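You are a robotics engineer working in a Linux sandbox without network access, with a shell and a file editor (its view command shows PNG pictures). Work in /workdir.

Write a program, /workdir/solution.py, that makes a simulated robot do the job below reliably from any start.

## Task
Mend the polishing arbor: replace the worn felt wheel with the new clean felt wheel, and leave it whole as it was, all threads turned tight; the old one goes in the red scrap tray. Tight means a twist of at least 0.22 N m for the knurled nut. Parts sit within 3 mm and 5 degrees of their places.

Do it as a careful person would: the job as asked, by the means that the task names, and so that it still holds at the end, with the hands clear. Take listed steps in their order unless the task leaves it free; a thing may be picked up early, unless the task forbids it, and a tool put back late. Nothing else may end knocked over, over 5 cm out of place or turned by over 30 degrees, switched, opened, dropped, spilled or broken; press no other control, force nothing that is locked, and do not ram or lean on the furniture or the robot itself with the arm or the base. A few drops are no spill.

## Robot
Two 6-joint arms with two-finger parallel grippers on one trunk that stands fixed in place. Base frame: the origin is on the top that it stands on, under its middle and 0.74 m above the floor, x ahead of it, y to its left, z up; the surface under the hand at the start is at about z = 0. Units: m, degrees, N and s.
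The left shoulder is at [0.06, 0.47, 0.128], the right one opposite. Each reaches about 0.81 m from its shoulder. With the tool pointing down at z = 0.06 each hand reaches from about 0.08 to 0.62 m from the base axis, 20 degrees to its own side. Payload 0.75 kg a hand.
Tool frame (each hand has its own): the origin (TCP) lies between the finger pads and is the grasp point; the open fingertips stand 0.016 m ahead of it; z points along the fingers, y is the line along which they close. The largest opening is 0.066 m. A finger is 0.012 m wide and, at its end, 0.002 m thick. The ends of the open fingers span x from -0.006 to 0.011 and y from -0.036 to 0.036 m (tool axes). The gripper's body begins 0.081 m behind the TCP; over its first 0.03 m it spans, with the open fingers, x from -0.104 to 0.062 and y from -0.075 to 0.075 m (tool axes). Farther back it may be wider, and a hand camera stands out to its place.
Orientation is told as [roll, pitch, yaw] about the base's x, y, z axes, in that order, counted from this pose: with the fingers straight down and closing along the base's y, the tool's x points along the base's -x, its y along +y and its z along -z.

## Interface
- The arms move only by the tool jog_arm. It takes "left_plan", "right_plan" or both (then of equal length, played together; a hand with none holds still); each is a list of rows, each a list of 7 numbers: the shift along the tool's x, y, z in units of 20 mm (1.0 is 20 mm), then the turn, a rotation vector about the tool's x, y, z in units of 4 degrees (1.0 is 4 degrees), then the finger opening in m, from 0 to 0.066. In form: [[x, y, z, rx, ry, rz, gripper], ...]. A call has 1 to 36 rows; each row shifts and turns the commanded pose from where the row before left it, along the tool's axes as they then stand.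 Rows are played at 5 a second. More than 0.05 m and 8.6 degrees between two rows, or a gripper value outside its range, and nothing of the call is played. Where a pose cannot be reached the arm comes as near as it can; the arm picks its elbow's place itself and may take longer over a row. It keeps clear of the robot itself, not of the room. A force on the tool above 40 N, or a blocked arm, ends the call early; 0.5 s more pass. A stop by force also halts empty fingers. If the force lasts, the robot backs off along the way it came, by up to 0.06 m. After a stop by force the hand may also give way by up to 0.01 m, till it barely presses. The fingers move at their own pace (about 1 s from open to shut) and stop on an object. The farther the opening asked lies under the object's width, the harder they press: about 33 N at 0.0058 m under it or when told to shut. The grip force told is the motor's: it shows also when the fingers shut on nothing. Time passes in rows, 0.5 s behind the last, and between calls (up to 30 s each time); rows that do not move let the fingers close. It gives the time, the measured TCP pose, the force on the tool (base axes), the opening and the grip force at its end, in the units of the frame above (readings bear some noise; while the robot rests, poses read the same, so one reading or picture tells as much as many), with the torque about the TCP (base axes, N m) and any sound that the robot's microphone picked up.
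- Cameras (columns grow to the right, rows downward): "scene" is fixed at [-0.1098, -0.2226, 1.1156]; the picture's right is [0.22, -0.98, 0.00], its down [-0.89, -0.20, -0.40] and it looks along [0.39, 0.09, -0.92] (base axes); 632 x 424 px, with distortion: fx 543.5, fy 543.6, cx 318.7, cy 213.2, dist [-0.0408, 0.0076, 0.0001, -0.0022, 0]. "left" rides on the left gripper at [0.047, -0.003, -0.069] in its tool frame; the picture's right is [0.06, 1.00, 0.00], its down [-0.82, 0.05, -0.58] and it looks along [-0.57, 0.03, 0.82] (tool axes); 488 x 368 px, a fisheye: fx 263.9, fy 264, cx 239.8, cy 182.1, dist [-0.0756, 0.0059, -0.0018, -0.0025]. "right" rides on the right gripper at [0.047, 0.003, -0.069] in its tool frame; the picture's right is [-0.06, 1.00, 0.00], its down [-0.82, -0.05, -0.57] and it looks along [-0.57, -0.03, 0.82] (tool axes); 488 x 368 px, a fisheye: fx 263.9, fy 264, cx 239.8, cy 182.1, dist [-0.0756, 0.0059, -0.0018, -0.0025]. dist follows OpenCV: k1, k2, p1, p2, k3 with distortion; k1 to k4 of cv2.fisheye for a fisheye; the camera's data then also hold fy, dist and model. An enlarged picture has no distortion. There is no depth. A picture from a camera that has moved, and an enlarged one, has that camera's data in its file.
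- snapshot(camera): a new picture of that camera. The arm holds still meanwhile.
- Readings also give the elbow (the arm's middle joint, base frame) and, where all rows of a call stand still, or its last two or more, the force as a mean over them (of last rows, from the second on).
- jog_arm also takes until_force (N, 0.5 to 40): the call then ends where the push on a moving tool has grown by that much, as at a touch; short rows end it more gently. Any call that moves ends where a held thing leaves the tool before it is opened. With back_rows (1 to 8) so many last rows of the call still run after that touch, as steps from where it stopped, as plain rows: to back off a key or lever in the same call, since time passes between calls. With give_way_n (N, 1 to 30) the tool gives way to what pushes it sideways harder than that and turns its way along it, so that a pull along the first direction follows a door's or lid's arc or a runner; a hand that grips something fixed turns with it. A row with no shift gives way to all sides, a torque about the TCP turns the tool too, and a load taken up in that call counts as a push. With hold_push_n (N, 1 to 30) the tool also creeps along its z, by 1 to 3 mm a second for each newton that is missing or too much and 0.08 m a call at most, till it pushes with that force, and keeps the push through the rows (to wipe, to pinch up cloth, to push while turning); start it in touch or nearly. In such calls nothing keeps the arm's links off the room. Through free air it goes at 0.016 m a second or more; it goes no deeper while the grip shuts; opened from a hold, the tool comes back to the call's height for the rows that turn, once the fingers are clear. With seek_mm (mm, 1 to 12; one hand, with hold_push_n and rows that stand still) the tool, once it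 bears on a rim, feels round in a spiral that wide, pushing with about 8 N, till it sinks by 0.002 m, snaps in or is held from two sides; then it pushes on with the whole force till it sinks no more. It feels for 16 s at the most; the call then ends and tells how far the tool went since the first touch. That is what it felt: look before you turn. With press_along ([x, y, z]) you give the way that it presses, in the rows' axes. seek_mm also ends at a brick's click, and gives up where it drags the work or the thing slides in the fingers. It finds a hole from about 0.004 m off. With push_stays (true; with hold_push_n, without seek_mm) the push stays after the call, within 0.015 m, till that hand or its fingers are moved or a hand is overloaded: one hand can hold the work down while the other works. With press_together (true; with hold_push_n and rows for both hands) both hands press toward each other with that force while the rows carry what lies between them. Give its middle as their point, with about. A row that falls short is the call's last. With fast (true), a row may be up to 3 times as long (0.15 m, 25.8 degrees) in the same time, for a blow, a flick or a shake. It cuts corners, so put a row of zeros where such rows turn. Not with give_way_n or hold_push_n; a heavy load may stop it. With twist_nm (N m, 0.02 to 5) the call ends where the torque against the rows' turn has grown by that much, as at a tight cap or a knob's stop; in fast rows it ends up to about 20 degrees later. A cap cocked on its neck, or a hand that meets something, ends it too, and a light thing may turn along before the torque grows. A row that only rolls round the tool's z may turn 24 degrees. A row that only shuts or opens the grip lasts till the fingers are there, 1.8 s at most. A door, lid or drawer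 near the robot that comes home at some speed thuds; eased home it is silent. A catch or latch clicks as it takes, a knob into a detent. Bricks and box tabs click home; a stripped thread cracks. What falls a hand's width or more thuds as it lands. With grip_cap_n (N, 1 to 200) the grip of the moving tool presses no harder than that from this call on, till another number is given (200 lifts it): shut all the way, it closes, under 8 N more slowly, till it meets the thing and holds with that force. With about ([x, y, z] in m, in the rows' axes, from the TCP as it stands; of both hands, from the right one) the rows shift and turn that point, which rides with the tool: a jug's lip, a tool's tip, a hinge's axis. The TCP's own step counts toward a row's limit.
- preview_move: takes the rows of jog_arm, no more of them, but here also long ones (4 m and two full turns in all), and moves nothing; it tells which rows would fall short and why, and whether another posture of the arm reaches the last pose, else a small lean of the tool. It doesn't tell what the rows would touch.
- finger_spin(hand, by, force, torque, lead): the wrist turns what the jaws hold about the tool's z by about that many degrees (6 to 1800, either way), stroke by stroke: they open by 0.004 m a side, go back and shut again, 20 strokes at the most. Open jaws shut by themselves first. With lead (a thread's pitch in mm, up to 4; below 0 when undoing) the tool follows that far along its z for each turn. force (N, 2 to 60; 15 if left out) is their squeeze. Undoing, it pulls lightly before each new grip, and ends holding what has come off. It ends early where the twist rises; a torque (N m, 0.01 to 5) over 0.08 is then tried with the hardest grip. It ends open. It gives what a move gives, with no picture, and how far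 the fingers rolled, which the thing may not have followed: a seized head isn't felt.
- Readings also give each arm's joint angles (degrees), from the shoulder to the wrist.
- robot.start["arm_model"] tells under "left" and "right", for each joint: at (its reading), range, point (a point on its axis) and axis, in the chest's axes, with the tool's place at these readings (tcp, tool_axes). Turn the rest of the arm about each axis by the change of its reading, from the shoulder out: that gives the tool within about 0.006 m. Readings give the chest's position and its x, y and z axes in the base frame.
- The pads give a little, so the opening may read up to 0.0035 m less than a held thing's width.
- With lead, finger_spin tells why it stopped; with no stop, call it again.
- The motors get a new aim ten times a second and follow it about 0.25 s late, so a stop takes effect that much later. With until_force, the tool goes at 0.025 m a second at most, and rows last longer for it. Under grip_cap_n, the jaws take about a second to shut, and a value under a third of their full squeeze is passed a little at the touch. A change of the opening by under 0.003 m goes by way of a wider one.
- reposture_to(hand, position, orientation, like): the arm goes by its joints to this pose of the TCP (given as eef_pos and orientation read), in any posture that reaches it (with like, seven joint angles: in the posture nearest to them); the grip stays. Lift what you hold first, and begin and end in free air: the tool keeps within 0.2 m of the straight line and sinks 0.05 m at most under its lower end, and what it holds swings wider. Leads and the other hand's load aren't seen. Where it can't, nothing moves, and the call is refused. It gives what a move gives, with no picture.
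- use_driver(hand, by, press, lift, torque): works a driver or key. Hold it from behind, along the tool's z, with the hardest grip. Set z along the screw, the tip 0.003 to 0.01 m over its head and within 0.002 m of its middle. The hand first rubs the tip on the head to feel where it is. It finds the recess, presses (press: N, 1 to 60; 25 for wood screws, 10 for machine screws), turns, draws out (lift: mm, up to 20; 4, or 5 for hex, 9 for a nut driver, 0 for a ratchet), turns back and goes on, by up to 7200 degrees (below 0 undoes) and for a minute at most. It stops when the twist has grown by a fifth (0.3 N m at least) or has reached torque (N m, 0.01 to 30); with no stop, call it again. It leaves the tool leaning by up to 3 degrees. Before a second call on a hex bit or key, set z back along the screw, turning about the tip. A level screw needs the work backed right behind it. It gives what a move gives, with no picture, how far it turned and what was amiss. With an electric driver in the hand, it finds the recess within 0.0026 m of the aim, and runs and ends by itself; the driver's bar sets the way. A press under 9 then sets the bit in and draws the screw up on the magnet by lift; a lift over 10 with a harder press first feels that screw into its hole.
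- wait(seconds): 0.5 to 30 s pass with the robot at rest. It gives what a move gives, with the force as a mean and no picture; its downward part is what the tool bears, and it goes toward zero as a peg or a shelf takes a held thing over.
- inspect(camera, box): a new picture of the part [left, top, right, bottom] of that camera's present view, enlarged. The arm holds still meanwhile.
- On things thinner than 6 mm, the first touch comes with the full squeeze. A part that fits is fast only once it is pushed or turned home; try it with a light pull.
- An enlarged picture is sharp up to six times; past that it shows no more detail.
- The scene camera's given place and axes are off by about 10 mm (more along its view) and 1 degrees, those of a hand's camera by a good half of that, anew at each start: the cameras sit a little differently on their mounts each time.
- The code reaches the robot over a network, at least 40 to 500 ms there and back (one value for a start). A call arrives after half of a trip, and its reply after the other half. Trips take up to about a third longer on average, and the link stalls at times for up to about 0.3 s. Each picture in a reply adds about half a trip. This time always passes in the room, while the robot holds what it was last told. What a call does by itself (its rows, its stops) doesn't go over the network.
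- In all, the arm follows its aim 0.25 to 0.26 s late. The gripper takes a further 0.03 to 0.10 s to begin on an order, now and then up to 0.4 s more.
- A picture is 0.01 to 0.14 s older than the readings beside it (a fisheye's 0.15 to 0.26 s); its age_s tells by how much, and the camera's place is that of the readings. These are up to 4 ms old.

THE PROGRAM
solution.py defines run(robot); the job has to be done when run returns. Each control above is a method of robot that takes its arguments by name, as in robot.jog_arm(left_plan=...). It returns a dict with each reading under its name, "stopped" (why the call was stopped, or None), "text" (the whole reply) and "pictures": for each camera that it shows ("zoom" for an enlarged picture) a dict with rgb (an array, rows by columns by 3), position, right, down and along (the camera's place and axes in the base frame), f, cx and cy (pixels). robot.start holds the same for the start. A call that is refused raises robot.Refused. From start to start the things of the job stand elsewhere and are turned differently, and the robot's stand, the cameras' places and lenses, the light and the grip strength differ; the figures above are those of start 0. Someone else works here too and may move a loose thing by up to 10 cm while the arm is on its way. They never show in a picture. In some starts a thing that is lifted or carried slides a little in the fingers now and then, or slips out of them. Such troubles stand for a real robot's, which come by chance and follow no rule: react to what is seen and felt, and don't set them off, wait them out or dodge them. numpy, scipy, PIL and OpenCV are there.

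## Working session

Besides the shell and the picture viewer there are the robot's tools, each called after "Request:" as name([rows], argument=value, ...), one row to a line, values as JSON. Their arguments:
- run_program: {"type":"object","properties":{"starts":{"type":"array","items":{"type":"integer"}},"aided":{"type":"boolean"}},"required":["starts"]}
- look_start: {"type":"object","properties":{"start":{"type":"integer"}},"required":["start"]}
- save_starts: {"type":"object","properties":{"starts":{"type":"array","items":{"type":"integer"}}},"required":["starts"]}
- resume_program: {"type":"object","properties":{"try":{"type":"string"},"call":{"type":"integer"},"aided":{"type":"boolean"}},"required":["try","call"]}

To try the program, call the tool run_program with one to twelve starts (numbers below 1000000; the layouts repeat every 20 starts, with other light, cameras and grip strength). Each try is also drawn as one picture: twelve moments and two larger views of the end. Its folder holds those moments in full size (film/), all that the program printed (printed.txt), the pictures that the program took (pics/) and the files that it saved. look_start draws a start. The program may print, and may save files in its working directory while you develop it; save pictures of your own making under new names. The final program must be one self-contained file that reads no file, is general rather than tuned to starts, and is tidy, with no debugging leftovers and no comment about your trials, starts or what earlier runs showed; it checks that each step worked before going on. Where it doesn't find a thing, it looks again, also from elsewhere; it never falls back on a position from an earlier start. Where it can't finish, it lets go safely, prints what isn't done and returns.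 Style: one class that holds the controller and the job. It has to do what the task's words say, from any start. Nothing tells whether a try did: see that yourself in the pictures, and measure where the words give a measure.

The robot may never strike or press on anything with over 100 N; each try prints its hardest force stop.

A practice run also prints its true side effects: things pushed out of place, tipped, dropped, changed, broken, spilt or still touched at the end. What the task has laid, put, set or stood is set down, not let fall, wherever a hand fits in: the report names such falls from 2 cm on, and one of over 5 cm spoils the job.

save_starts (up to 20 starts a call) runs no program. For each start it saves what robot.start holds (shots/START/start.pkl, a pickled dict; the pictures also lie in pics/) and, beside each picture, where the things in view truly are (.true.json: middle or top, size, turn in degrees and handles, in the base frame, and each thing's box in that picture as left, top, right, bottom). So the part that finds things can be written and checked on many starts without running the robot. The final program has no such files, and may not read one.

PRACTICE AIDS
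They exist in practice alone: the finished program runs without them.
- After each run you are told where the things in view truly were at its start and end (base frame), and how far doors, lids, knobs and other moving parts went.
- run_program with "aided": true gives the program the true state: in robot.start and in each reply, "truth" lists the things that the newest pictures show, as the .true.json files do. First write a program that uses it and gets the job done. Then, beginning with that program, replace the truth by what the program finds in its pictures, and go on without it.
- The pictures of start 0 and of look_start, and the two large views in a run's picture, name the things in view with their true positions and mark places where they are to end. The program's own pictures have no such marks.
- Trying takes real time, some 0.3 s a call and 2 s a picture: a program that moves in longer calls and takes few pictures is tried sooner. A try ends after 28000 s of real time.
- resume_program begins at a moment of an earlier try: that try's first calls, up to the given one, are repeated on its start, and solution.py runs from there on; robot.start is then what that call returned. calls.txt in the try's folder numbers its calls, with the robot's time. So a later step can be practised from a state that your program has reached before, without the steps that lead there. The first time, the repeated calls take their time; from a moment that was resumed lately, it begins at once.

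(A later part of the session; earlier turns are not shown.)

```bash
cd /workdir; ls; wc -l dev/p*.py dev/dbg.py dev/e15.py; cat dev/p1_head.py
```

```text
__pycache__
dev
dev_good1
dev_good2
dev_good3
dev_old1
good_v1.py
mos.py
pics
runs
shots
solution.py
start0
  458 dev/p1_head.py
  235 dev/p2_ctrl.py
  674 dev/p3_job.py
   93 dev/dbg.py
   36 dev/e15.py
 1496 total
"""Replace the felt wheel of a polishing arbor.

The arms' readings are only a rough guide, so every fine move is steered by fitting the
parts' outlines to a hand camera's picture.  Lengths are in metres, angles in radians.
"""
from collections import namedtuple
from itertools import product
from types import SimpleNamespace

import cv2
import numpy as np
from scipy.ndimage import gaussian_filter
from scipy.spatial.transform import Rotation

inv, norm, rad = np.linalg.inv, np.linalg.norm, np.radians

# The robot
HANDS = ("left", "right")
OTHER = dict(zip(HANDS, HANDS[::-1]))
JOINTS = [0, 1, 3, 4, 5, 6]
DOWN = np.diag([-1.0, 1.0, -1.0])
UP = np.array([0.0, 0.0, 1.0])
OPEN = 0.066
TIP = 0.016
PAD = np.array([0.001, 0, 0.009])     # the middle of the grip, in the tool's frame
REACH = 0.555                         # from shoulder to wrist, short of a straight elbow
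BODY = (-0.104, -0.075, -0.25), (0.075, 0.075, -0.06)  # the gripper's body, in the tool's frame
LEANS = rad(np.arange(0, 46, 2))
SWINGS = rad(sorted(range(-90, 91, 10), key=abs))
ROOM = 0.014                          # what a finger needs beside it
CLEAR = 0.19                          # the TCP's height on the way from place to place
# Places from which a hand looks about: a heading towards the middle, and a distance from its shoulder.
PARKING = rad(14), 0.26
LOOKOUTS = (rad(55), 0.33), (rad(95), 0.28), (rad(25), 0.31)
# A finger's outline as the hand camera sees it; y counts from the finger's inner face.
FINGER = np.array([[13.9, 13.2, -10], [8.8, 1.5, 16], [8.8, -0.1, 16],
                   [-1.2, -0.1, 16], [-10.7, 2.5, -10]]) / 1000

# The parts
FLANGE_TOP, WHEEL_HEIGHT, FELT_HEIGHT, NUT_HEIGHT, KNURL = 0.073, 0.044, 0.029, 0.017, 0.0125
NUT_SEAT = FLANGE_TOP + WHEEL_HEIGHT
STUD_TOP, THREAD = 0.128, 0.010
WHEEL_RADIUS, NUT_RADIUS, BOSS_RADIUS, HOLE_RADIUS = 0.05, 0.0208, 0.0163, 0.00635
PIN_OFFSET, PIN_HEIGHT = 0.0165, 0.010
STROKE = rad(288)                     # one turn of the wrist
LEAD = 0.00175 * STROKE / (2 * np.pi)  # and how far it moves the nut
TIGHT = 0.34                          # N m, well over the 0.22 that is asked for

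# The bench
BENCH = np.mgrid[0:0.5:25j, -0.5:0.5:50j, 0:0:1j].reshape(3, -1).T
WOOD = np.array([140.0, 113.0, 81.0])  # its colour, by which pictures are balanced
GLARE = 240                           # brighter pixels have lost their colour


class Trouble(Exception):
    """A step did not work and cannot be put right."""


class Setback(Exception):
    """A step did not work this time, and can be begun again."""


# ---------------------------------------------------------------- poses

def pose(position=(0, 0, 0), axes=np.eye(3)):
    T = np.eye(4)
    T[:3, :3], T[:3, 3] = axes, position
    return T


def turn(vector):
    return Rotation.from_rotvec(vector).as_matrix()


def turn_vector(axes):
    return Rotation.from_matrix(axes).as_rotvec()


def yawed(angle):
    return turn(UP * angle)


def apply(T, points):
    return np.asarray(points) @ T[:3, :3].T + T[:3, 3]


def raised(T, height):
    return pose(UP * height) @ T


def difference(A, B):
    """The shift and turn, in base axes, that take pose B to pose A."""
    return np.r_[A[:3, 3] - B[:3, 3], turn_vector(A[:3, :3] @ B[:3, :3].T)]


def nudged(T, change):
    return pose(T[:3, 3] + change[:3], turn(change[3:]) @ T[:3, :3])


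def wrap(angle, period=2 * np.pi):
    return (angle + period / 2) % period - period / 2


def yaw_of(axes):
    """The share of a rotation that is about the vertical."""
    q = Rotation.from_matrix(axes).as_quat()
    return wrap(2 * np.arctan2(q[2], q[3]))


def tilt_of(T):
    return np.arccos(np.clip(T[2, 2], -1, 1))


def askew(T):
    return tilt_of(T) > rad(10)


def levelled(T):
    return pose(T[:3, 3], yawed(yaw_of(T[:3, :3])))


def tool_axes(yaw, lean=0.0):
    """Fingers down, then leant about their closing line so that the wrist falls back."""
    return yawed(yaw) @ turn([0, -lean, 0]) @ DOWN


# ---------------------------------------------------------------- shapes

# A convex outline.  tint: how the colour changes from outside to inside (None: anyhow).
# An outline with a colour is a solid body, and hides those listed after it.
# Only its points above a given height are fitted.
Outline = namedtuple("Outline", "name points tint colour weight above", defaults=(None, None, 1.0, -1.0))
DARKER, BRIGHTER, BLUER = (-0.6, -0.6, -0.6), (0, 0, 1), (-1, 0, 1)


def rings(*profile, centre=(0, 0), count=60):
    angle = np.linspace(0, 2 * np.pi, count, endpoint=False)
    return np.vstack([np.c_[centre[0] + r * np.cos(angle), centre[1] + r * np.sin(angle),
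                            np.full(count, z)] for r, z in profile])


def slab(x, y, corner, *heights):
    return np.array([[sx * a, sy * b, z] for z in heights for sx in (1, -1) for sy in (1, -1)
                     for a, b in ((x, y - corner), (x - corner, y))])


def placed(shape, T):
    return [part._replace(points=apply(T, part.points)) for part in shape]


def mirroring(shape):
    """A steel thing's shape when it is askew, and takes on the colour of what it mirrors."""
    return [part._replace(colour="unpainted") if part.colour == "grey" else part for part in shape]


def points_of(shape):
    return np.vstack([part.points for part in shape])


NUT = [Outline("hole", rings((HOLE_RADIUS, NUT_HEIGHT - 0.0005))),
       Outline("face", rings((NUT_RADIUS, NUT_HEIGHT)), None, "grey"),
       Outline("knurl", rings((0.021, 0.004), (0.021, NUT_HEIGHT)), None, "any", 0.0),
       Outline("foot", rings((BOSS_RADIUS, 0)), weight=0.0)]
UPTURNED_NUT = [Outline("boss", rings((BOSS_RADIUS, NUT_HEIGHT))),
                Outline("face", rings((NUT_RADIUS, KNURL), (BOSS_RADIUS, NUT_HEIGHT - 0.0005)), None, "grey")]
HUB_HOLES = [Outline("bore", rings((0.0083, WHEEL_HEIGHT)), DARKER)] + [
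    Outline("pin hole", rings((0.0036, WHEEL_HEIGHT), centre=(x, 0), count=24), DARKER)
    for x in (PIN_OFFSET, -PIN_OFFSET)]
HUB = Outline("hub", rings((0.0239, FELT_HEIGHT), (0.0239, WHEEL_HEIGHT)), BLUER, "blue")
FELT = Outline("felt", rings((0.0466, 0), (WHEEL_RADIUS, 0.0034), (WHEEL_RADIUS, 0.0256),
                             (0.0466, FELT_HEIGHT)), None, "dark")
WORN_WHEEL = [HUB, FELT]
CLEAN_WHEEL = [HUB, FELT._replace(tint=BRIGHTER, colour="pale")]
PLATE = [Outline("screw", rings((0.0057, 0.012), (0.0057, 0.016), centre=(x, y), count=24),
                 (0, -1, -1)) for x in (0.043, -0.043) for y in (0.058, -0.058)] + [
    Outline("plate", np.vstack([slab(0.0599, 0.0748, 0.012, 0, 0.011),
                                slab(0.0589, 0.0738, 0.012, 0.012)]), (-1, 1, 0), "teal", 1.0, 0.008)]
STUD = Outline("stud", rings((0.0057, NUT_SEAT), (0.0057, STUD_TOP - 0.0007), (0.005, STUD_TOP)),
               DARKER, "any")
SPINDLE = [STUD, Outline("shaft", rings((0.008, FLANGE_TOP), (0.008, 0.115)), None, "any", 0.0),
           Outline("flange", rings((0.0301, FLANGE_TOP)), None, "grey"),
           Outline("housing", rings((0.034, 0.012), (0.034, 0.042), (0.03, FLANGE_TOP)), None, "any", 0.0)]
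TRAY = [Outline("tray", slab(0.085, 0.08, 0.005, 0.002, 0.03), (1, -1, -1), "red")]

# marker: the part whose colour gives the thing away; floor: the height that the fingertips
# come down to; width: the gap between the fingers that hold it; perches: heights at which
# it can rest on the spindle.
Thing = namedtuple("Thing", "shape marker floor width perches", defaults=(None, None, ()))
WHEEL = "hub", FELT_HEIGHT + 0.003, 0.0465, (FLANGE_TOP, FLANGE_TOP + 0.02, NUT_SEAT)
THINGS = {"nut": Thing(NUT, "face", 0.004, 0.0405, (NUT_SEAT + THREAD, NUT_SEAT)),
          "worn wheel": Thing(WORN_WHEEL, *WHEEL),
          "clean wheel": Thing(CLEAN_WHEEL, *WHEEL),
          "tray": Thing(TRAY, "tray")}


# ---------------------------------------------------------------- pictures

def project(view, points):
    p = apply(inv(view.camera), points)
    return p[:, :2] / np.maximum(p[:, 2:], 0.005) * view.f + view.centre


def on_plane(view, pixels, height):
    """The points at this height that show at these pixels."""
    rays = np.insert((np.asarray(pixels) - view.centre) / view.f, 2, 1, axis=-1) @ view.camera[:3, :3].T
    return view.camera[:3, 3] + rays * (height - view.camera[2, 3]) / np.minimum(rays[..., 2:], -1e-3)


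def cover(view, bodies, margin=0):
    """The mask of the pixels that these convex bodies cover."""
    mask = np.zeros(view.image.shape[:2], np.uint8)
    for points in bodies:
        hull = cv2.convexHull(np.clip(project(view, points), -9999, 9999).round().astype(np.int32))
        cv2.fillConvexPoly(mask, hull, 1)
        if margin:
            cv2.polylines(mask, [hull], True, 1, 2 * margin)
    return mask > 0


def balanced(image, wood):
    """A picture in which this colour of the bench has become WOOD; what is overexposed stays white."""
    gains = (WOOD / wood).astype(np.float32)
    return np.minimum(image * gains, GLARE * gains.min())


def colours(image):
    """Masks of the colours that tell the things apart."""
    r, g, b = cv2.GaussianBlur(image, (0, 0), 0.7).transpose(2, 0, 1)
    total = r + g + b + 30
    red = (r - np.maximum(g, b)) / total > 0.25
    wood = ((r - b) / total > 0.1) & ((r - g) / total > 0.03) & (total > 130) & ~red
    plain = (abs(r - b) / total < 0.09) & (abs(r - g) / total < 0.04)
    blue = (b - np.maximum(r, g)) / total > 0.12
    teal = ((g - r) / total > 0.05) & ((b - g) / total < 0.06)
    return dict(red=red, wood=wood, blue=blue, teal=teal, unpainted=~(red | blue | teal),
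                pale=plain & (b > 85), dark=plain & (b <= 85), grey=plain, any=total > 0)


def prepare(view):
    """Add a picture's colour masks to it, sharp and softened."""
    view.colours = colours(view.image)
    view.patches = {name: cv2.GaussianBlur(mask * np.float32(60), (0, 0), 2)
                    for name, mask in view.colours.items()}
    view.patches["pale"] = view.patches["dark"] = view.patches["grey"]  # shadows are no edges
    view.colours["grey"] &= ~view.glare
    return view


def blobs(mask, least=12):
    """The middle and the area of each of a mask's patches, the largest first."""
    _, _, stats, middles = cv2.connectedComponentsWithStats(mask.astype(np.uint8))
    area = stats[1:, cv2.CC_STAT_AREA]
    return [(middles[i + 1], area[i]) for i in np.argsort(-area)[:12] if area[i] >= least]


def showing(view, points):
    """The rows and columns of those points that are in the picture and not hidden."""
    pixels = project(view, points)
    column, row = pixels[((pixels >= 0) & (pixels < view.hidden.shape[::-1])).all(axis=1)].astype(int).T
    seen = ~view.hidden[row, column]
    return row[seen], column[seen]


def bareness(view, spot, doubt=0):
    """The share of the bench around a spot that shows bare; where little shows, it tends to doubt."""
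    pixels = showing(view, rings((0.02, 0), (0.04, 0), (0.06, 0), centre=spot, count=24))
    bare = view.colours["wood"][pixels] | view.glare[pixels]
    return (bare.sum() + doubt * max(12 - len(bare), 0)) / max(len(bare), 12)


def trace(view, part, T):
    """Evenly spread points on a part's outline, with its outward normals in the picture."""
    pixels = project(view, apply(T, part.points))
    if part.name == "finger":
        a, b = np.arange(len(pixels) - 1), np.arange(1, len(pixels))
    else:
        a = cv2.convexHull(pixels.astype(np.float32), returnPoints=False)[:, 0]
        b = np.roll(a, -1)
    along = pixels[b] - pixels[a]
    length = norm(along, axis=1) + 1e-9
    ends = np.r_[0, np.cumsum(length)]
    count = int(np.clip(ends[-1] / 4, 16, 240))
    s = (np.arange(count) + 0.5) * ends[-1] / count
    k = np.searchsorted(ends, s) - 1
    share = ((s - ends[k]) / length[k])[:, None]
    return (part.points[a[k]] * (1 - share) + part.points[b[k]] * share,
            along[k, ::-1] * [1, -1] / length[k, None], ends[-1])


def find_edges(image, pixels, normals, tint, reach):
    """How far along each normal the best edge lies, and how strong it is."""
    s = np.arange(-reach - 1, reach + 1.01, 0.5)
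    grid = (pixels[:, None] + normals[:, None] * s[None, :, None]).astype(np.float32)
    values = np.atleast_3d(cv2.remap(image, grid[..., 0], grid[..., 1], cv2.INTER_LINEAR,
                                     borderMode=cv2.BORDER_REPLICATE))
    step = values[:, :-2] - values[:, 2:]
    step = norm(step, axis=2) if tint is None else step @ np.array(tint, float)
    s = s[1:-1]
    k = np.argmax((step * np.exp(-0.5 * (s / reach) ** 2))[:, 1:-1], axis=1) + 1
    before, peak, after = (step[np.arange(len(k)), k + i] for i in (-1, 0, 1))
    fine = np.clip((before - after) / np.minimum(before - 2 * peak + after, -1e-6), -2, 2) / 4
    return s[k] + fine, np.where((peak >= before) & (peak >= after), peak, 0)


def match(view, shape, T, reach, rough):
    """Pair a shape's visible outline points with edges: if rough, those of colour patches."""
    hidden, size = view.hidden.copy(), np.array(view.image.shape[1::-1])
    found = []
    for part in shape:
        if part.colour not in (None, "any") if rough else part.weight:
            points, normals, length = trace(view, part, T)
            pixels = project(view, apply(T, points))
            column, row = np.clip(pixels, 0, size - 1).astype(int).T
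            seen = ((pixels > 3) & (pixels < size - 4)).all(axis=1) & ~hidden[row, column]
            seen &= points[:, 2] > part.above
            image, tint = (view.patches[part.colour], [1]) if rough else (view.image, part.tint)
            offset, strength = find_edges(image, pixels, normals, tint, min(reach, max(2, length / 8)))
            found.append([x[seen] for x in (
                points, normals, pixels + normals * offset[:, None],
                (part.weight or 0.3) * (strength > 3), np.full(len(seen), part.name))])
        if part.colour:
            hidden |= cover(view, [apply(T, part.points)], 2)
    return [np.concatenate(x) for x in zip(*found)]


def regions(view, shape, T):
    """The pixels in which each solid part of a shape shows."""
    hidden, masks = view.hidden.copy(), {}
    for part in shape:
        if part.colour:
            masks[part.name] = cover(view, [apply(T, part.points)]) & ~hidden
            hidden |= masks[part.name]
    return masks


def fit(view, shape, guess, reach, slack, by_colour=False):
    """Fit a shape's outlines to a picture, starting from a guess at its pose.

    slack is how far the guess may be off in place, tilt and yaw.  The result holds the pose,
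    score (the share of the visible outline that lies on edges), scores (the same for each
    part) and fill (the least share of any part that has the right colour).
    """
    middle = pose(UP * points_of(shape)[:, 2].max())
    prior = 1 / np.array([slack[0]] * 3 + [slack[1]] * 2 + [slack[2]]) ** 2
    T = guess
    for reach in [r for r in (reach, reach, 0.7 * reach, 0.5 * reach) if r > 6] + [6, 5, 4, 3, 2.5]:
        points, normals, edges, weights, names = match(view, shape, T, reach, by_colour and reach > 6)
        scale = reach / (3 if reach > 6 else 5)
        for _ in range(4):
            world = apply(T, points)
            p = apply(inv(view.camera), world)
            miss = ((project(view, world) - edges) * normals).sum(axis=1)
            slope = np.c_[normals, -(normals * p[:, :2]).sum(axis=1) / p[:, 2]]
            slope = slope * view.f / p[:, 2:] @ view.camera[:3, :3].T
            J = np.c_[slope, np.cross(world - (T @ middle)[:3, 3], slope)]
            w = weights / (scale ** 2 + miss ** 2)
            change = np.linalg.solve(
                J.T @ (J * w[:, None]) + np.diag(prior),
                J.T @ (w * miss) + prior * difference(T @ middle, guess @ middle))
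            T = nudged(T @ middle, -change) @ inv(middle)
    good = (abs(miss) < np.maximum(1, 0.0002 * view.f / p[:, 2])) & (weights > 0)
    masks = regions(view, shape, T)
    fills = [view.colours[part.colour][masks[part.name]].mean()
             for part in shape if part.colour and masks[part.name].sum() > 12]
    return SimpleNamespace(
        pose=T, score=good.sum() / max(len(good), 30), fill=min(fills, default=0),
        scores={part.name: good[names == part.name].sum() / max(sum(names == part.name), 15)
                for part in shape})


def best_of(results):
    return max(results, key=lambda result: result.score)


def register(view, shape, guess, slack):
    """The best fit from several beginnings: by colour and by edges, with a long reach and a short."""
    rough = fit(view, shape, guess, 30, slack, by_colour=True)
    starts = (guess, 30), (guess, 6), (pose(rough.pose[:3, 3], guess[:3, :3]), 15)
    return best_of([rough] + [fit(view, shape, *start, slack) for start in starts])


def convincing(view, result):
    """Whether a fit shows the thing.  The nut is known by its hole or, upturned, by its boss."""
    return (result.score > (0.35 if view.name == "scene" else 0.5) and result.fill > 0.35
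            and result.scores.get("hole", 1) > 0.15 and result.scores.get("boss", 1) > 0.45)


def turned_to_holes(view, T):
    """A wheel's pose, turned about its axis so that the pin holes lie on the darkest spots."""
    def brightness(T):
        pixels = project(view, apply(T, points_of(HUB_HOLES[1:]) * 0.7 + 0.3 * np.repeat(
            [part.points.mean(axis=0) for part in HUB_HOLES[1:]], 24, axis=0)))
        return cv2.remap(view.image[..., 2], *pixels.T[:, None].astype(np.float32), cv2.INTER_LINEAR).mean()
    return min((T @ pose(axes=yawed(angle)) for angle in rad(np.arange(-90, 90, 2))), key=brightness)


def candidates(view, shape, guess, marker, possible):
    """The guess, slid over the bench so that the marker part covers each patch of its colour."""
    part = next(part for part in shape if part.name == marker)
    top = part.points[part.points[:, 2] == part.points[:, 2].max()].mean(axis=0)
    height = apply(guess, top)[2]
    mask = view.colours[part.colour] & ~view.hidden
    mask[mask] = possible(on_plane(view, np.argwhere(mask)[:, ::-1], height))
    for blob, area in blobs(mask):
        T = pose(on_plane(view, blob, height) - apply(guess, top)) @ guess
        rows, columns = np.nonzero(regions(view, shape, T)[marker])
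        if 0.35 < area / (len(rows) + 1) < 2.5:
            yield pose(on_plane(view, blob, height)
                       - on_plane(view, (columns.mean(), rows.mean()), height)) @ T


def edge_field(view, blur):
    """A picture's edges as complex numbers: up to 1 in size, at twice the angle of the normal."""
    across, down = (cv2.Sobel(view.image, cv2.CV_32F, *order, scale=1 / 8) for order in ((1, 0), (0, 1)))
    field = ((across + 1j * down) ** 2).sum(axis=2)
    field *= ~view.hidden / (abs(field) + 12)
    return gaussian_filter(field, blur), gaussian_filter(abs(field), blur)


def nut_likeness(view, field, middles, axes, profile):
    """How well the nut's face, hole and far rim lie on edges, with its face at each of these middles."""
    spokes = rings((1, 0), count=20) @ axes.T
    points = middles[:, None] + rings(*profile, count=20) @ axes.T
    pixels = (project(view, points.reshape(-1, 3)) @ [1, 1j]).reshape(-1, 3, 20)
    along = np.roll(pixels, 1, axis=2) - np.roll(pixels, -1, axis=2)
    edges = field[np.clip(pixels.imag + 0.5, 0, field.shape[0] - 1).astype(int),
                  np.clip(pixels.real + 0.5, 0, field.shape[1] - 1).astype(int)]
    hits = -(edges * along.conj() / along).real
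    hits[:, 2] *= 2 * ((view.camera[:3, 3] - middles) @ spokes.T > 0)
    return hits.mean(axis=2) @ [1, 0.6, 0.8] + 0.6 * hits.mean(axis=2).min(axis=1)


def stray_nuts(view, possible, count=3):
    """The likeliest poses of a nut that may lie at any tilt, found by its edges alone."""
    field, (bent, edgy) = edge_field(view, 0.8)[0], edge_field(view, 3)
    unpainted = gaussian_filter(view.colours["unpainted"] * 1.0, 7) > 0.7
    seeds = 2 * np.argwhere(((edgy - abs(bent) > 0.1) & unpainted)[::2, ::2])[:, ::-1]
    points = np.vstack([on_plane(view, seeds, height) for height in (0.022, 0.05, 0.098, 0.123)])
    found = []
    for tilt in (0, 15, 30, 45, 65, 90):
        middles = points[possible(points, propped=0 < tilt < 90)]
        sights = view.camera[:3, 3] - middles
        least = np.maximum(0.25 * norm(sights, axis=1), 1.6 * norm(sights, axis=1) ** 2)
        for heading in np.linspace(0, 2 * np.pi, 1 + tilt // 3, endpoint=False):
            axes = yawed(heading) @ turn([0, rad(tilt), 0])
            plain = middles[sights @ axes[:, 2] > least]  # neither edge on nor far off
            for radius, depth in ((NUT_RADIUS, KNURL), (BOSS_RADIUS, NUT_HEIGHT)) if len(plain) else []:
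                profile = (radius, 0), (HOLE_RADIUS, 0), (NUT_RADIUS, -depth)
                likeness = nut_likeness(view, field, plain, axes, profile)
                found += [(likeness[i], plain[i], axes) for i in np.argsort(-likeness)[:3]]
    found.sort(key=lambda guess: -guess[0])
    while found and count:
        _, middle, axes = found[0]
        yield pose(middle, axes) @ pose(-NUT_HEIGHT * UP)
        apart = norm(project(view, [guess[1] for guess in found]) - project(view, [middle]), axis=1)
        found, count = [guess for guess, gap in zip(found, apart) if gap > 12], count - 1
```

```bash
cd /workdir; cat dev/p2_ctrl.py
```

```text
class ArborJob:
    """Drives both arms and carries out the repair."""

    def __init__(self, robot):
        self.robot = robot
        self.now = robot.start
        self.at_rest = True
        self.lenses = {name: {k: v for k, v in picture.items() if k != "rgb"}
                       | {"size": picture["rgb"].shape[1::-1]}
                       for name, picture in robot.start["pictures"].items()}
        self.woods = {}               # the bench's colour as each camera sees it
        self.scene = self.camera_pose(self.lenses["scene"])
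        self.places = {}              # the poses of the things that are not in a hand
        self.stack = {"nut": NUT_SEAT, "worn wheel": FLANGE_TOP}  # what is on the spindle, how high
        self.seat = None              # a wheel's pose on the flange, with its holes on the pins
        self.upturned = False         # whether the nut last showed its underside
        self.bench = None             # a picture of the whole bench
        self.knocks = 0               # how often a hand has met something on its way
        self.arms = {}
        for hand in HANDS:
            model = robot.start["arm_model"][hand]
            chest = np.array(robot.start["chest position"])
            self.arms[hand] = SimpleNamespace(
                zero=rad(model["at"])[JOINTS], limits=rad(model["range"])[JOINTS],
                points=np.array(model["point"])[JOINTS] + chest,
                axes=np.array(model["axis"])[JOINTS],
                tool=pose(model["tcp"] + chest,
                          Rotation.from_matrix(np.transpose(model["tool_axes"])).as_matrix()),
                mount=inv(self.reading(hand)) @ self.camera_pose(self.lenses[hand]),
                command=self.reading(hand), opening=OPEN,
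                load=None,            # the thing that it is handling
                held=None,            # that thing's pose in the tool's frame, while it is gripped
                sag=np.zeros(6),      # by how much each joint's command has to lead it at rest
                error=np.zeros(6))    # from the tool's pose as read to its pose as seen

    # ------------------------------------------------------------ readings and the arm's model

    def reading(self, hand):
        angles = Rotation.from_euler("xyz", self.now[hand + "_orientation"], degrees=True)
        return pose(self.now[hand + "_eef_pos"], angles.as_matrix() @ DOWN)

    def tool(self, hand):
        """The tool's pose, corrected by what the hand's camera last saw."""
        return nudged(self.reading(hand), self.arms[hand].error)

    def joints(self, hand):
        return rad(self.now[hand + "_joint angles"])[JOINTS]

    def gap(self, hand):
        return self.now[hand + "_finger_gap"]

    def push(self, hand):
        """The upward force on the tool."""
        return self.now[hand + "_contact_force"][2]

    def twist(self, hand):
        """The torque that resists a clockwise turn of the tool."""
        return -self.reading(hand)[:3, 2] @ self.now[hand + "_wrist_torque"]

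    def stretch(self, hand, T):
        """How far the wrist is from the shoulder with the tool at this pose."""
        return norm(apply(T, [0, 0, -0.2]) - self.arms[hand].points[1])

    def bearing(self, hand, position):
        """The direction and the level distance from the hand's shoulder."""
        x, y = (position - self.arms[hand].points[1])[:2]
        return np.arctan2(y, x), np.hypot(x, y)

    def forward(self, hand, joints):
        """The tool's pose and Jacobian at these joint angles."""
        arm, T, axes, points = self.arms[hand], np.eye(4), [], []
        for axis, point, angle in zip(arm.axes, arm.points, joints - arm.zero):
            axes.append(T[:3, :3] @ axis)
            points.append(apply(T, point))
            R = cv2.Rodrigues(axis * angle)[0]
            T = T @ pose(point - R @ point, R)
        T = T @ arm.tool
        return T, np.c_[np.cross(axes, T[:3, 3] - points), axes].T

    def inverse(self, hand, goal, joints):
        """Joint angles for a pose, found from nearby ones, and the Jacobian there."""
        for _ in range(20):
            T, J = self.forward(hand, joints)
            step = np.linalg.solve(J.T @ J + 1e-6 * np.eye(6), J.T @ difference(goal, T))
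            joints = joints + step / max(1, norm(step) / 0.3)
            if norm(step) < 1e-4:
                break
        return joints, J

    def friction(self, hand):
        """How far each joint's command must lead it, beyond its sag, before it moves."""
        reach = self.bearing(hand, self.reading(hand)[:3, 3])[1]
        return rad([0.1, 1.4 * reach, 0.22, 0.15, 0.12, 0.15])

    # ------------------------------------------------------------ motion

    def path(self, hand, start, goal, count):
        """Poses on a line, eased at the ends, turning the way the wrist can.

        The line bends round the shoulder, lest the elbow swing out behind it.
        """
        ends, shoulder = [], self.arms[hand].points[1, :2]
        for T in (start, goal):
            axes = T[:3, :3] @ DOWN
            heading, distance = self.bearing(hand, T[:3, 3])
            yaw = heading + wrap(yaw_of(axes) - heading)
            ends.append(np.r_[T[:3, 3], yaw, turn_vector(yawed(-yaw) @ axes), min(distance, 0.3)])
        span = ends[1] - ends[0]
        count = int(max(count, np.ceil(1.4 * norm(span[3:7]) / rad(7.5))))
        t = np.arange(1, count + 1) / count
        between = ends[0] + np.outer(t - 0.4 * np.sin(2 * np.pi * t) / (2 * np.pi), span)
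        out = between[:, :2] - shoulder
        between[:, :2] = shoulder + out * np.maximum(1, between[:, 7] / norm(out, axis=1))[:, None]
        return [pose(x[:3], yawed(x[3]) @ turn(x[4:7]) @ DOWN) for x in between]

    def play(self, hand, commands, **options):
        """Send commanded poses as rows.  Returns why the arm stopped early, if it did."""
        arm = self.arms[hand]
        for first in range(0, len(commands), 36):
            rows = []
            for T in commands[first:first + 36]:
                step = inv(arm.command) @ T
                rows.append([*map(float, step[:3, 3] / 0.02),
                             *map(float, turn_vector(step[:3, :3]) / rad(4)), arm.opening])
                arm.command = T
            self.now, self.at_rest = self.robot.jog_arm(**{hand + "_plan": rows}, **options), False
            if self.now["stopped"]:
                arm.command = self.reading(hand)
                break
        if arm.held is not None and abs(self.gap(hand) - THINGS[arm.load].width) > 0.005:
            arm.held = None
            raise Setback(f"the {arm.load} slipped out of the fingers")
        return self.now["stopped"]

    def move(self, hand, goal, speed=0.12, free=True, **options):
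        """Go to a pose, each joint's command leading it by its sag and friction."""
        arm, start = self.arms[hand], self.reading(hand)
        goal = nudged(goal, -arm.error)
        joints = self.inverse(hand, start, self.joints(hand))[0]
        band, commands = self.friction(hand), []
        path = self.path(hand, start, goal, max(1, np.ceil(5 * norm(difference(goal, start)[:3]) / speed)))
        for T in path:
            ahead, J = self.inverse(hand, T, joints)
            side = np.clip((ahead - joints) * len(path) / rad(0.08), -1, 1)
            commands.append(nudged(T, J @ (arm.sag + side * band)))
            joints = ahead
        lag = norm((commands[0] - arm.command)[:3, 3])
        commands[:0] = self.path(hand, arm.command, commands[0], 1 + lag // 0.035)[:-1]
        stopped = self.play(hand, commands + commands[-1:] * (len(path) > 3), **options)
        if free and not stopped and self.stretch(hand, goal) < REACH + 0.04:
            short = np.linalg.solve(J.T @ J + 1e-4 * np.eye(6), J.T @ difference(goal, self.reading(hand)))
            arm.sag += 0.6 * np.clip(short, -0.03, 0.03)
        return stopped

    def settle(self, hand, goal, within=0.0005, speed=0.06, tries=8):
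        """Move, and correct until the readings are at the pose."""
        for _ in range(tries):
            stopped = self.move(hand, goal, speed)
            miss = difference(goal, self.tool(hand))
            if stopped or (norm(miss[:2]) < within and abs(miss[2]) < 2 * within
                           and norm(miss[3:]) < 20 * within):
                return stopped
        return None

    def grip(self, hand, opening, **options):
        self.arms[hand].opening = float(opening)
        self.play(hand, [self.arms[hand].command] * 3, **options)
        return self.gap(hand)

    # ------------------------------------------------------------ cameras

    @staticmethod
    def camera_pose(lens):
        axes = np.column_stack([lens["right"], lens["down"], lens["along"]])
        return pose(lens["position"], Rotation.from_matrix(axes).as_matrix())

    def eye(self, name):
        return self.tool(name) @ self.arms[name].mount if name in HANDS else self.scene

    def fingers(self, hand, length=1.0):
        """Both fingers' outlines in the tool's frame."""
        outline = FINGER.copy()
        outline[[0, 4]] += (FINGER[[0, 4]] - FINGER[[1, 3]]) * (length - 1)
        outline[:, 1] += self.gap(hand) / 2
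        return [outline[::-1], outline * [1, -1, 1]]

    def look(self, name, points=None):
        """An undistorted picture, enlarged to hold the given points."""
        if not self.at_rest:  # pictures lag behind the readings
            self.now, self.at_rest = self.robot.wait(seconds=0.5), True
        lens, camera = self.lenses[name], self.eye(name)
        size = np.array(lens["size"])
        box = np.array([0, 0, *size]) if name == "scene" else np.r_[0.14, 0, 0.86, 0.75] * [*size, *size]
        if points is not None:
            p = apply(inv(camera), points)
            off_axis = norm(p[:, :2], axis=1) + 1e-9
            angle = np.arctan2(off_axis, p[:, 2])
            radius = (angle * (1 + lens["dist"][0] * angle ** 2) if lens["model"] == "fisheye"
                      else np.tan(np.minimum(angle, 1.2)))
            pixels = p[:, :2] * (lens["f"] * radius / off_axis)[:, None] + [lens["cx"], lens["cy"]]
            low = np.clip(pixels.min(axis=0) - 10, box[:2], box[2:] - 60)
            box = np.r_[low, np.clip(pixels.max(axis=0) + 10, low + 60, box[2:])]
        picture = self.robot.inspect(camera=name, box=[int(x) for x in box])["pictures"]["zoom"]
        image = cv2.GaussianBlur(picture["rgb"].astype(np.float32), (0, 0), 0.8)
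        view = SimpleNamespace(name=name, image=image, glare=image.max(axis=2) > GLARE, camera=camera,
                               f=picture["f"], centre=np.array([picture["cx"], picture["cy"]]))
        view.hidden = cover(view, [apply(self.tool(name), finger) for finger in self.fingers(name, 2.6)]
                            if name in HANDS else [], 4)
        if name not in self.woods:
            self.woods[name] = np.median(image[showing(view, BENCH)], axis=0)
        wood = colours(balanced(image, self.woods[name]))["wood"] & ~view.glare
        if wood.mean() > 0.15:
            self.woods[name] = np.median(image[wood], axis=0)
        view.image = balanced(image, self.woods[name])
        return prepare(view)

    def calibrate(self, hand):
        """Find how the camera really sits on the hand, from the open fingers in its picture."""
        view = self.look(hand, apply(self.tool(hand), np.vstack(self.fingers(hand, 1.3) + [[0.02, 0, TIP]])))
        view.hidden[:] = False
        arm, tool = self.arms[hand], self.tool(hand)
        shape = [Outline("finger", points, (-0.6, -0.6, -0.3)) for points in self.fingers(hand)]
        shifts = (0, 0, 0), (0.006, 0, 0), (-0.006, 0, 0), (0, 0.006, 0), (0, -0.006, 0)
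        best = best_of(fit(view, shape, tool @ pose(shift), 30, (0.01, 0.01, 0.01)) for shift in shifts)
        if best.score > 0.7:
            arm.mount = inv(best.pose) @ view.camera
        return best.score > 0.7

    def anchor(self, name, seen, known):
        """Correct a camera's pose so that a thing it has seen is where it is known to be."""
        if name in HANDS:
            self.arms[name].error = difference(known @ inv(seen) @ self.tool(name), self.reading(name))
        else:
            self.scene = known @ inv(seen) @ self.scene
```

```bash
cd /workdir; sed -n 1,340p dev/p3_job.py
```

```text
    # ------------------------------------------------------------ getting about

    def facing(self, hand, position, lean=0.0):
        return tool_axes(self.bearing(hand, position)[0], lean)

    def suits(self, hand, T, margin=0.0):
        """Whether the hand can work at this pose and rise from it, its body clear of the arbor."""
        middle = apply(inv(T) @ self.places["arbor"], 0.085 * UP)
        return (norm(middle - np.clip(middle, *BODY)) > 0.06 - margin
                and self.stretch(hand, raised(T, 0.07)) < REACH + margin)

    def room(self, name, T):
        """How far the hand, open at this pose, keeps from what is around a thing."""
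        place = self.places[name][:3, 3]
        tips = apply(T, [[0.002, y, TIP] for y in (-0.038, 0.038)])
        # What stands behind the work may slope up from just beyond the thing.
        front = np.r_[tips, apply(T, [[BODY[0][0], y, -0.081] for y in (BODY[0][1], BODY[1][1])])]
        foot = max(self.places["arbor"][0, 3] + 0.09, place[0] + NUT_RADIUS)
        gaps = [ROOM, *(foot + 0.7 * front[:, 2] - front[:, 0])]
        for other in self.places.keys() - {name} if name not in self.stack else []:
            for part in placed(self.thing(other).shape, self.places[other]):
                if part.points[:, 2].max() > tips[:, 2].min() - 0.002:
                    hull = cv2.convexHull(part.points[:, :2].astype(np.float32))
                    inside, *depths = (cv2.pointPolygonTest(hull, p[:2], True) for p in (place, *tips))
                    gaps += [depth if other == "tray" and inside > 0 else -depth for depth in depths]
        return min(gaps)

    def posture(self, position, poses, merit=lambda hand, axes: ROOM):
        """The hand and its most upright axes at a position for which all of poses(hand, axes) suit.

        Of these it takes the first whose merit reaches ROOM, or else the one that comes nearest.
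        """
        options, hands = [], sorted(HANDS, key=lambda hand: self.bearing(hand, position)[1])
        for lean, swing, hand in product(LEANS, SWINGS, hands):
            axes = yawed(swing) @ self.facing(hand, position, lean)
            if all(self.suits(hand, T) for T in poses(hand, axes)):
                options.append((merit(hand, axes), hand, axes))
                if options[-1][0] >= ROOM:
                    break
        if not options:
            raise Trouble("the work is out of reach")
        return max(options, key=lambda option: option[0])[1:]

    def travel(self, hand, goal):
        """Go to a pose, by way of a height at which the hand and its load clear the work."""
        here, stations = self.tool(hand), [goal]
        if norm((goal - here)[:2, 3]) > 0.02 or norm(difference(goal, here)[3:]) > rad(15):
            stations[:0] = [raised(T, CLEAR - T[2, 3]) for T in (here, goal) if T[2, 3] < CLEAR - 0.005]
        for T in stations:
            if self.move(hand, T):
                self.knocks += 1
                raise (Setback if self.knocks < 4 else Trouble)("the hand met something on its way")

    def park(self, hand, place=PARKING):
        shoulder, (heading, distance) = self.arms[hand].points[1], place
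        position = shoulder * [1, 1, 0] + yawed(-np.sign(shoulder[1]) * heading) @ [distance, 0, 0.24]
        if norm(position - self.tool(hand)[:3, 3]) > 0.03:
            self.travel(hand, pose(position, self.facing(hand, position)))

    def roll(self, hand, angle, rise=0.0, step=rad(22), **options):
        """Turn the upright tool anticlockwise about its own axis, rising as it goes."""
        start, count = self.arms[hand].command, max(1, int(np.ceil(abs(angle) / step - 1e-6)))
        return self.play(hand, [start @ pose(-UP * rise * k / count, yawed(-angle * k / count))
                                for k in range(1, count + 1)], **options)

    def wrist_roll(self, hand):
        T = self.reading(hand)
        return wrap(yaw_of(T[:3, :3] @ DOWN) - self.bearing(hand, T[:3, 3])[0])

    # ------------------------------------------------------------ finding things

    def thing(self, name):
        """A thing's description; the arbor's is put together from what is on it."""
        if name != "arbor":
            return THINGS[name]
        if not self.stack:
            return Thing(SPINDLE + PLATE, "plate")
        shape = [] if "nut" in self.stack else [STUD]
        for part in sorted(self.stack, key=self.stack.get, reverse=True):
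            shape += placed(THINGS[part].shape, pose(UP * self.stack[part]))
        return Thing(shape + PLATE, "hub")

    def note(self, name, T):
        """Keep where a loose thing is, or with None that it has been taken up."""
        self.stack.pop(name, None)
        self.places.pop(name, None)
        if T is not None:
            self.places[name] = T
            if norm((T - self.places["arbor"])[:2, 3]) < 0.008:
                self.stack[name] = FLANGE_TOP if abs(T[2, 3] - FLANGE_TOP) < 0.004 else T[2, 3]

    def look_past(self, camera, name, points=None):
        """A picture for finding a thing, in which whatever else the hand holds is masked out."""
        view = self.look(camera, points)
        arm = self.arms.get(camera)
        if arm and arm.held is not None and arm.load != name:
            held = placed(THINGS[arm.load].shape, self.tool(camera) @ arm.held)
            view.hidden |= cover(view, [part.points for part in held], 5)
        return view

    def examine(self, camera, name, guess, slack=(0.02, 0.1, 0.1)):
        """The pose of a thing that is close to where it is expected, or None."""
        shape, underside = self.thing(name).shape, UPTURNED_NUT
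        if name == "nut" and askew(guess):
            shape, underside, slack = mirroring(shape), mirroring(underside), (0.02, 0.3, 0.1)
        view = self.look_past(camera, name, apply(guess, points_of(shape)))
        result = register(view, shape, guess, slack)
        if name.endswith("wheel") and convincing(view, result):
            result = fit(view, HUB_HOLES + shape, turned_to_holes(view, result.pose), 6, slack)
        if name == "nut" and camera in HANDS:
            other = best_of(register(view, underside, T, slack)
                            for T in (guess, result.pose @ pose(UP * (NUT_HEIGHT - KNURL))))
            if convincing(view, other):
                self.upturned, result = True, other
            elif convincing(view, result):
                self.upturned = False
        return result.pose if convincing(view, result) else None

    def could_hold_nut(self, points, propped=False):
        """Which of these points are by another thing or, unless propped, on the bench before its backdrop."""
        wood = self.bench.colours["wood"]
        pixels = np.clip(project(self.bench, points * [1, 1, 0]), 0, np.array(wood.shape[::-1]) - 1)
        before = wood[tuple(pixels.astype(int).T[::-1])] | (points[:, 0] < self.places["arbor"][0, 3])
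        possible = before & (points[:, 0] > -0.15) & (points[:, 2] < 0.04) & (not propped)
        for name in self.places.keys() - {"nut"}:
            place = self.places[name][:3, 3]
            for part in self.thing(name).shape:
                possible |= ((norm((points - place)[:, :2], axis=1) < abs(part.points[:, :2]).max() + 0.025)
                             & (points[:, 2] < place[2] + part.points[:, 2].max() + 0.03))
        return possible

    def find(self, camera, name, guesses):
        """The pose of a thing that is anywhere in a camera's view at about a guess's height, or None."""
        shape, marker = self.thing(name)[:2]
        view = self.look_past(camera, name)
        reach, slack = (12, (0.02, 0.02, 0.5)) if camera == "scene" else (30, (0.02, 0.1, 0.5))
        yaws = rad([0, 45, 90, 135] if name in ("arbor", "tray") else [0])
        possible = self.could_hold_nut if name == "nut" else lambda points: True

        def leads():
            for guess in guesses:
                for start in candidates(view, shape, guess, marker, possible):
                    rough = best_of(fit(view, shape, start @ pose(axes=yawed(yaw)), reach, slack, True)
                                    for yaw in yaws)
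                    if rough.fill > 0.3 and rough.score > 0.2:
                        yield rough.pose, guess[2, 3]
            if name == "nut" and camera in HANDS:
                yield from ((T, T[2, 3]) for T in stray_nuts(view, possible))

        for T, height in leads():
            seen = self.examine(camera, name, T, slack)
            if seen is not None and abs(seen[2, 3] - height) < (0.06 if camera == "scene" else 0.03):
                return seen
        return None

    def observe(self, hand, name, guesses=None):
        """Look from a hand: at a loose thing to learn its place, at the arbor to learn the hand's error."""
        guesses = guesses or [self.places[name]]
        for guess in guesses:
            seen = self.examine(hand, name, guess)
            if seen is not None:
                break
        else:
            seen = self.find(hand, name, guesses)
        if seen is None:
            return False
        if name == "arbor":
            known = self.places[name]
            reversed_ = abs(yaw_of(seen[:3, :3] @ known[:3, :3].T)) > np.pi / 2
            self.anchor(hand, seen @ pose(axes=yawed(np.pi * reversed_)), known)
        else:
            self.note(name, seen)
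        return True

    def viewpoints(self):
        """Bring one camera after another to look over the bench, a hand that has lost its load first."""
        yield "scene"
        for hand in sorted(HANDS, key=lambda hand: self.arms[hand].load is None):
            for place in LOOKOUTS:
                self.park(hand, place)
                yield hand
            self.park(hand)
        yield "scene"

    def search(self, name):
        """Find a thing anywhere on the bench."""
        for hand in HANDS:
            self.park(hand)
        if name in self.stack and self.examine("scene", name, self.places[name]) is not None:
            return
        for camera in self.viewpoints():
            seen = self.find(camera, name, [np.eye(4)])
            if seen is not None:
                eye = self.eye(camera)[:3, 3]
                foot = eye + (seen[:3, 3] - eye) * eye[2] / (eye[2] - seen[2, 3])
                self.places[name] = pose(foot, levelled(seen)[:3, :3])
                if name != "arbor":
                    self.note(name, seen if camera in HANDS else self.places[name])
                elif camera == "scene":
                    self.anchor(camera, seen, self.places[name])
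                return
        raise Trouble(f"the {name} is nowhere to be seen")

    def locate(self, hand):
        """See where the thing is that the fingers have just let go of, or lost."""
        name, arbor, here = self.arms[hand].load, self.places["arbor"], self.tool(hand)
        guesses = [self.places[name]] if name in self.places else []
        if norm((here - arbor)[:2, 3]) < 0.1:
            guesses += [raised(arbor, height) for height in THINGS[name].perches]
        guesses.append(pose(here[:3, 3] * [1, 1, 0]))
        if not self.observe(hand, name, guesses):
            self.move(hand, raised(here, 0.04))
            if not self.observe(hand, name, guesses):
                self.search(name)
        self.arms[hand].load = None

    def free_spots(self, hand):
        """Bare places on the bench, clear of the work and within easy reach, the best first."""
        arbor, spots = self.places["arbor"][:3, 3], []
        keep_off = [(np.zeros(3), 0.2), (arbor, 0.22)] + [(T[:3, 3], 0.18) for T in self.places.values()]
        for x in np.arange(0.08, arbor[0] + 0.03, 0.02):
            for y in np.arange(-0.4, 0.41, 0.02):
                p = np.array([x, y, 0])
                if 0.26 + 0.2 * np.sin(self.placing_lean(hand)) < self.bearing(hand, p)[1] < 0.45:
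                    crowding = max(max(room - norm((p - q)[:2]), 0) for q, room in keep_off)
                    spots.append((bareness(self.bench, p) - 10 * crowding - norm(p - arbor), x, y))
        return [np.array([x, y, 0]) for _, x, y in sorted(spots, reverse=True)]

    # ------------------------------------------------------------ handling

    def grasp_pose(self, name, axes, T=None):
        """The tool's pose for holding a thing that stands at T; axes are for one that stands level."""
        T = self.places[name] if T is None else T
        if name == "nut" and askew(T):  # it is taken about its middle, and stays askew in the fingers
            T = pose(apply(T, UP * NUT_HEIGHT / 2) - 0.012 * UP)
        tips = np.array([[-0.003, 0, TIP], [0.009, 0, TIP]]) @ axes.T
        pad = axes @ PAD
        return (pose(T[:3, 3], T[:3, :3] @ levelled(T)[:3, :3].T)
                @ pose([-pad[0], -pad[1], THINGS[name].floor - tips[:, 2].min()], axes))

    def grasp_merit(self, name, axes):
        """The fingers' room at a grasp, less a penalty if they would not close across the thing."""
        T = self.grasp_pose(name, axes)
        return self.room(name, T) - 0.1 * max(abs(T[:3, 1] @ self.places[name][:3, 2]) - 0.1, 0)

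    def placing_lean(self, hand):
        """The lean, within what the hand can do, at which its load lies flattest."""
        x, _, z = self.arms[hand].held[:3, 2]
        return np.clip(wrap(np.arctan2(-x, -z) - rad(15), np.pi) + rad(15), rad(-15), LEANS[-1])

    def placing_pose(self, hand, position):
        """The tool's pose for standing its load at a position, swung round as far as it has to be."""
        arm, poses = self.arms[hand], []
        for swing in SWINGS:
            axes = yawed(swing) @ self.facing(hand, position, self.placing_lean(hand))
            points = apply(arm.held, points_of(THINGS[arm.load].shape)) @ axes.T
            poses.append(pose(position - np.r_[points[:, :2].mean(axis=0), points[:, 2].min()], axes))
        return next((T for T in poses if self.suits(hand, T, 0.01)), poses[0])

    def approach(self, hand, name, goal, heights):
        """Come down on goal(), a pose by a thing, looking at the thing from each of these heights."""
        self.park(OTHER[hand])
        stage = 0
        for _ in range(10):
            aim = goal()
            for extra in (0, 0.04):
                self.travel(hand, raised(aim, heights[stage] + extra))
                if self.observe(hand, name):
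                    stage = stage + 1 if norm((goal() - aim)[:3, 3]) < 0.02 else 0
                    break
            else:
                if name == "arbor":
                    self.arms[hand].error = np.zeros(6)
                    raise Setback("the hand's camera does not show the arbor")
                self.search(name)
                stage = 0
            if stage == len(heights):
                return
        raise Setback(f"the hand could not be brought to the {name}")

    def take_hold(self, hand, name):
        arm = self.arms[hand]
        arm.load = name
        if abs(self.grip(hand, 0) - THINGS[name].width) > 0.004:
            raise Setback(f"the fingers did not shut on the {name}")
        arm.held = inv(self.tool(hand)) @ self.places[name]

    def check_hold(self, hand):
        """See how the load really sits in the fingers.  Returns whether it could be made out."""
        arm = self.arms[hand]
        seen = self.examine(hand, arm.load, self.tool(hand) @ arm.held)
        if seen is not None:
            arm.held = inv(self.tool(hand)) @ seen
        return seen is not None

    def pick(self, hand, name, axes):
        """Take a thing up, with the tool in axes()."""
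        merit = self.grasp_merit(name, axes())

        def goal():
            T = self.grasp_pose(name, axes())
            if not self.suits(hand, T, 0.015) or self.grasp_merit(name, axes()) < merit - 0.008:
                raise Setback(f"the {name} has to be taken another way")
            return T

        self.approach(hand, name, goal, (0.07, 0.03, 0))
        grasp = goal()
        self.settle(hand, grasp)
        self.take_hold(hand, name)
        self.note(name, None)
        if self.move(hand, raised(grasp, 0.07), 0.035, free=False):
            raise Setback(f"the {name} does not lift")

    def move_aside(self, name, favoured=None, spots=None):
        """Take a thing in the way that gets at it best, and set it down in the open."""
        hand, axes = self.posture(
            self.places[name][:3, 3], lambda _, axes: [self.grasp_pose(name, axes)],
            lambda hand, axes: self.grasp_merit(name, axes) - 0.003 * (favoured == OTHER[hand]))
        self.pick(hand, name, lambda: axes)
        self.put_aside(hand, spots)

    def lower(self, hand, goal, push):
        """Come down in steps towards a pose, until the load bears with this force or stalls."""
        heights = [(self.tool(hand) - goal)[2, 3]]
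        for height in np.arange(heights[0] - 0.003, -0.025, -0.003):
            stopped = self.move(hand, raised(goal, height), free=False)
            heights.append((self.tool(hand) - goal)[2, 3])
            if stopped or self.push(hand) > push or (len(heights) > 3 and heights[-3] - heights[-1] < 0.0012):
                return
        raise Setback("nothing bears the load")

    def let_go(self, hand):
        """Stop pressing, and open the fingers."""
        self.arms[hand].held = None
        self.move(hand, self.tool(hand), free=False)
        self.grip(hand, OPEN)

    def release(self, hand):
        """Let go, lift the fingers clear and look where the thing is."""
        self.let_go(hand)
```

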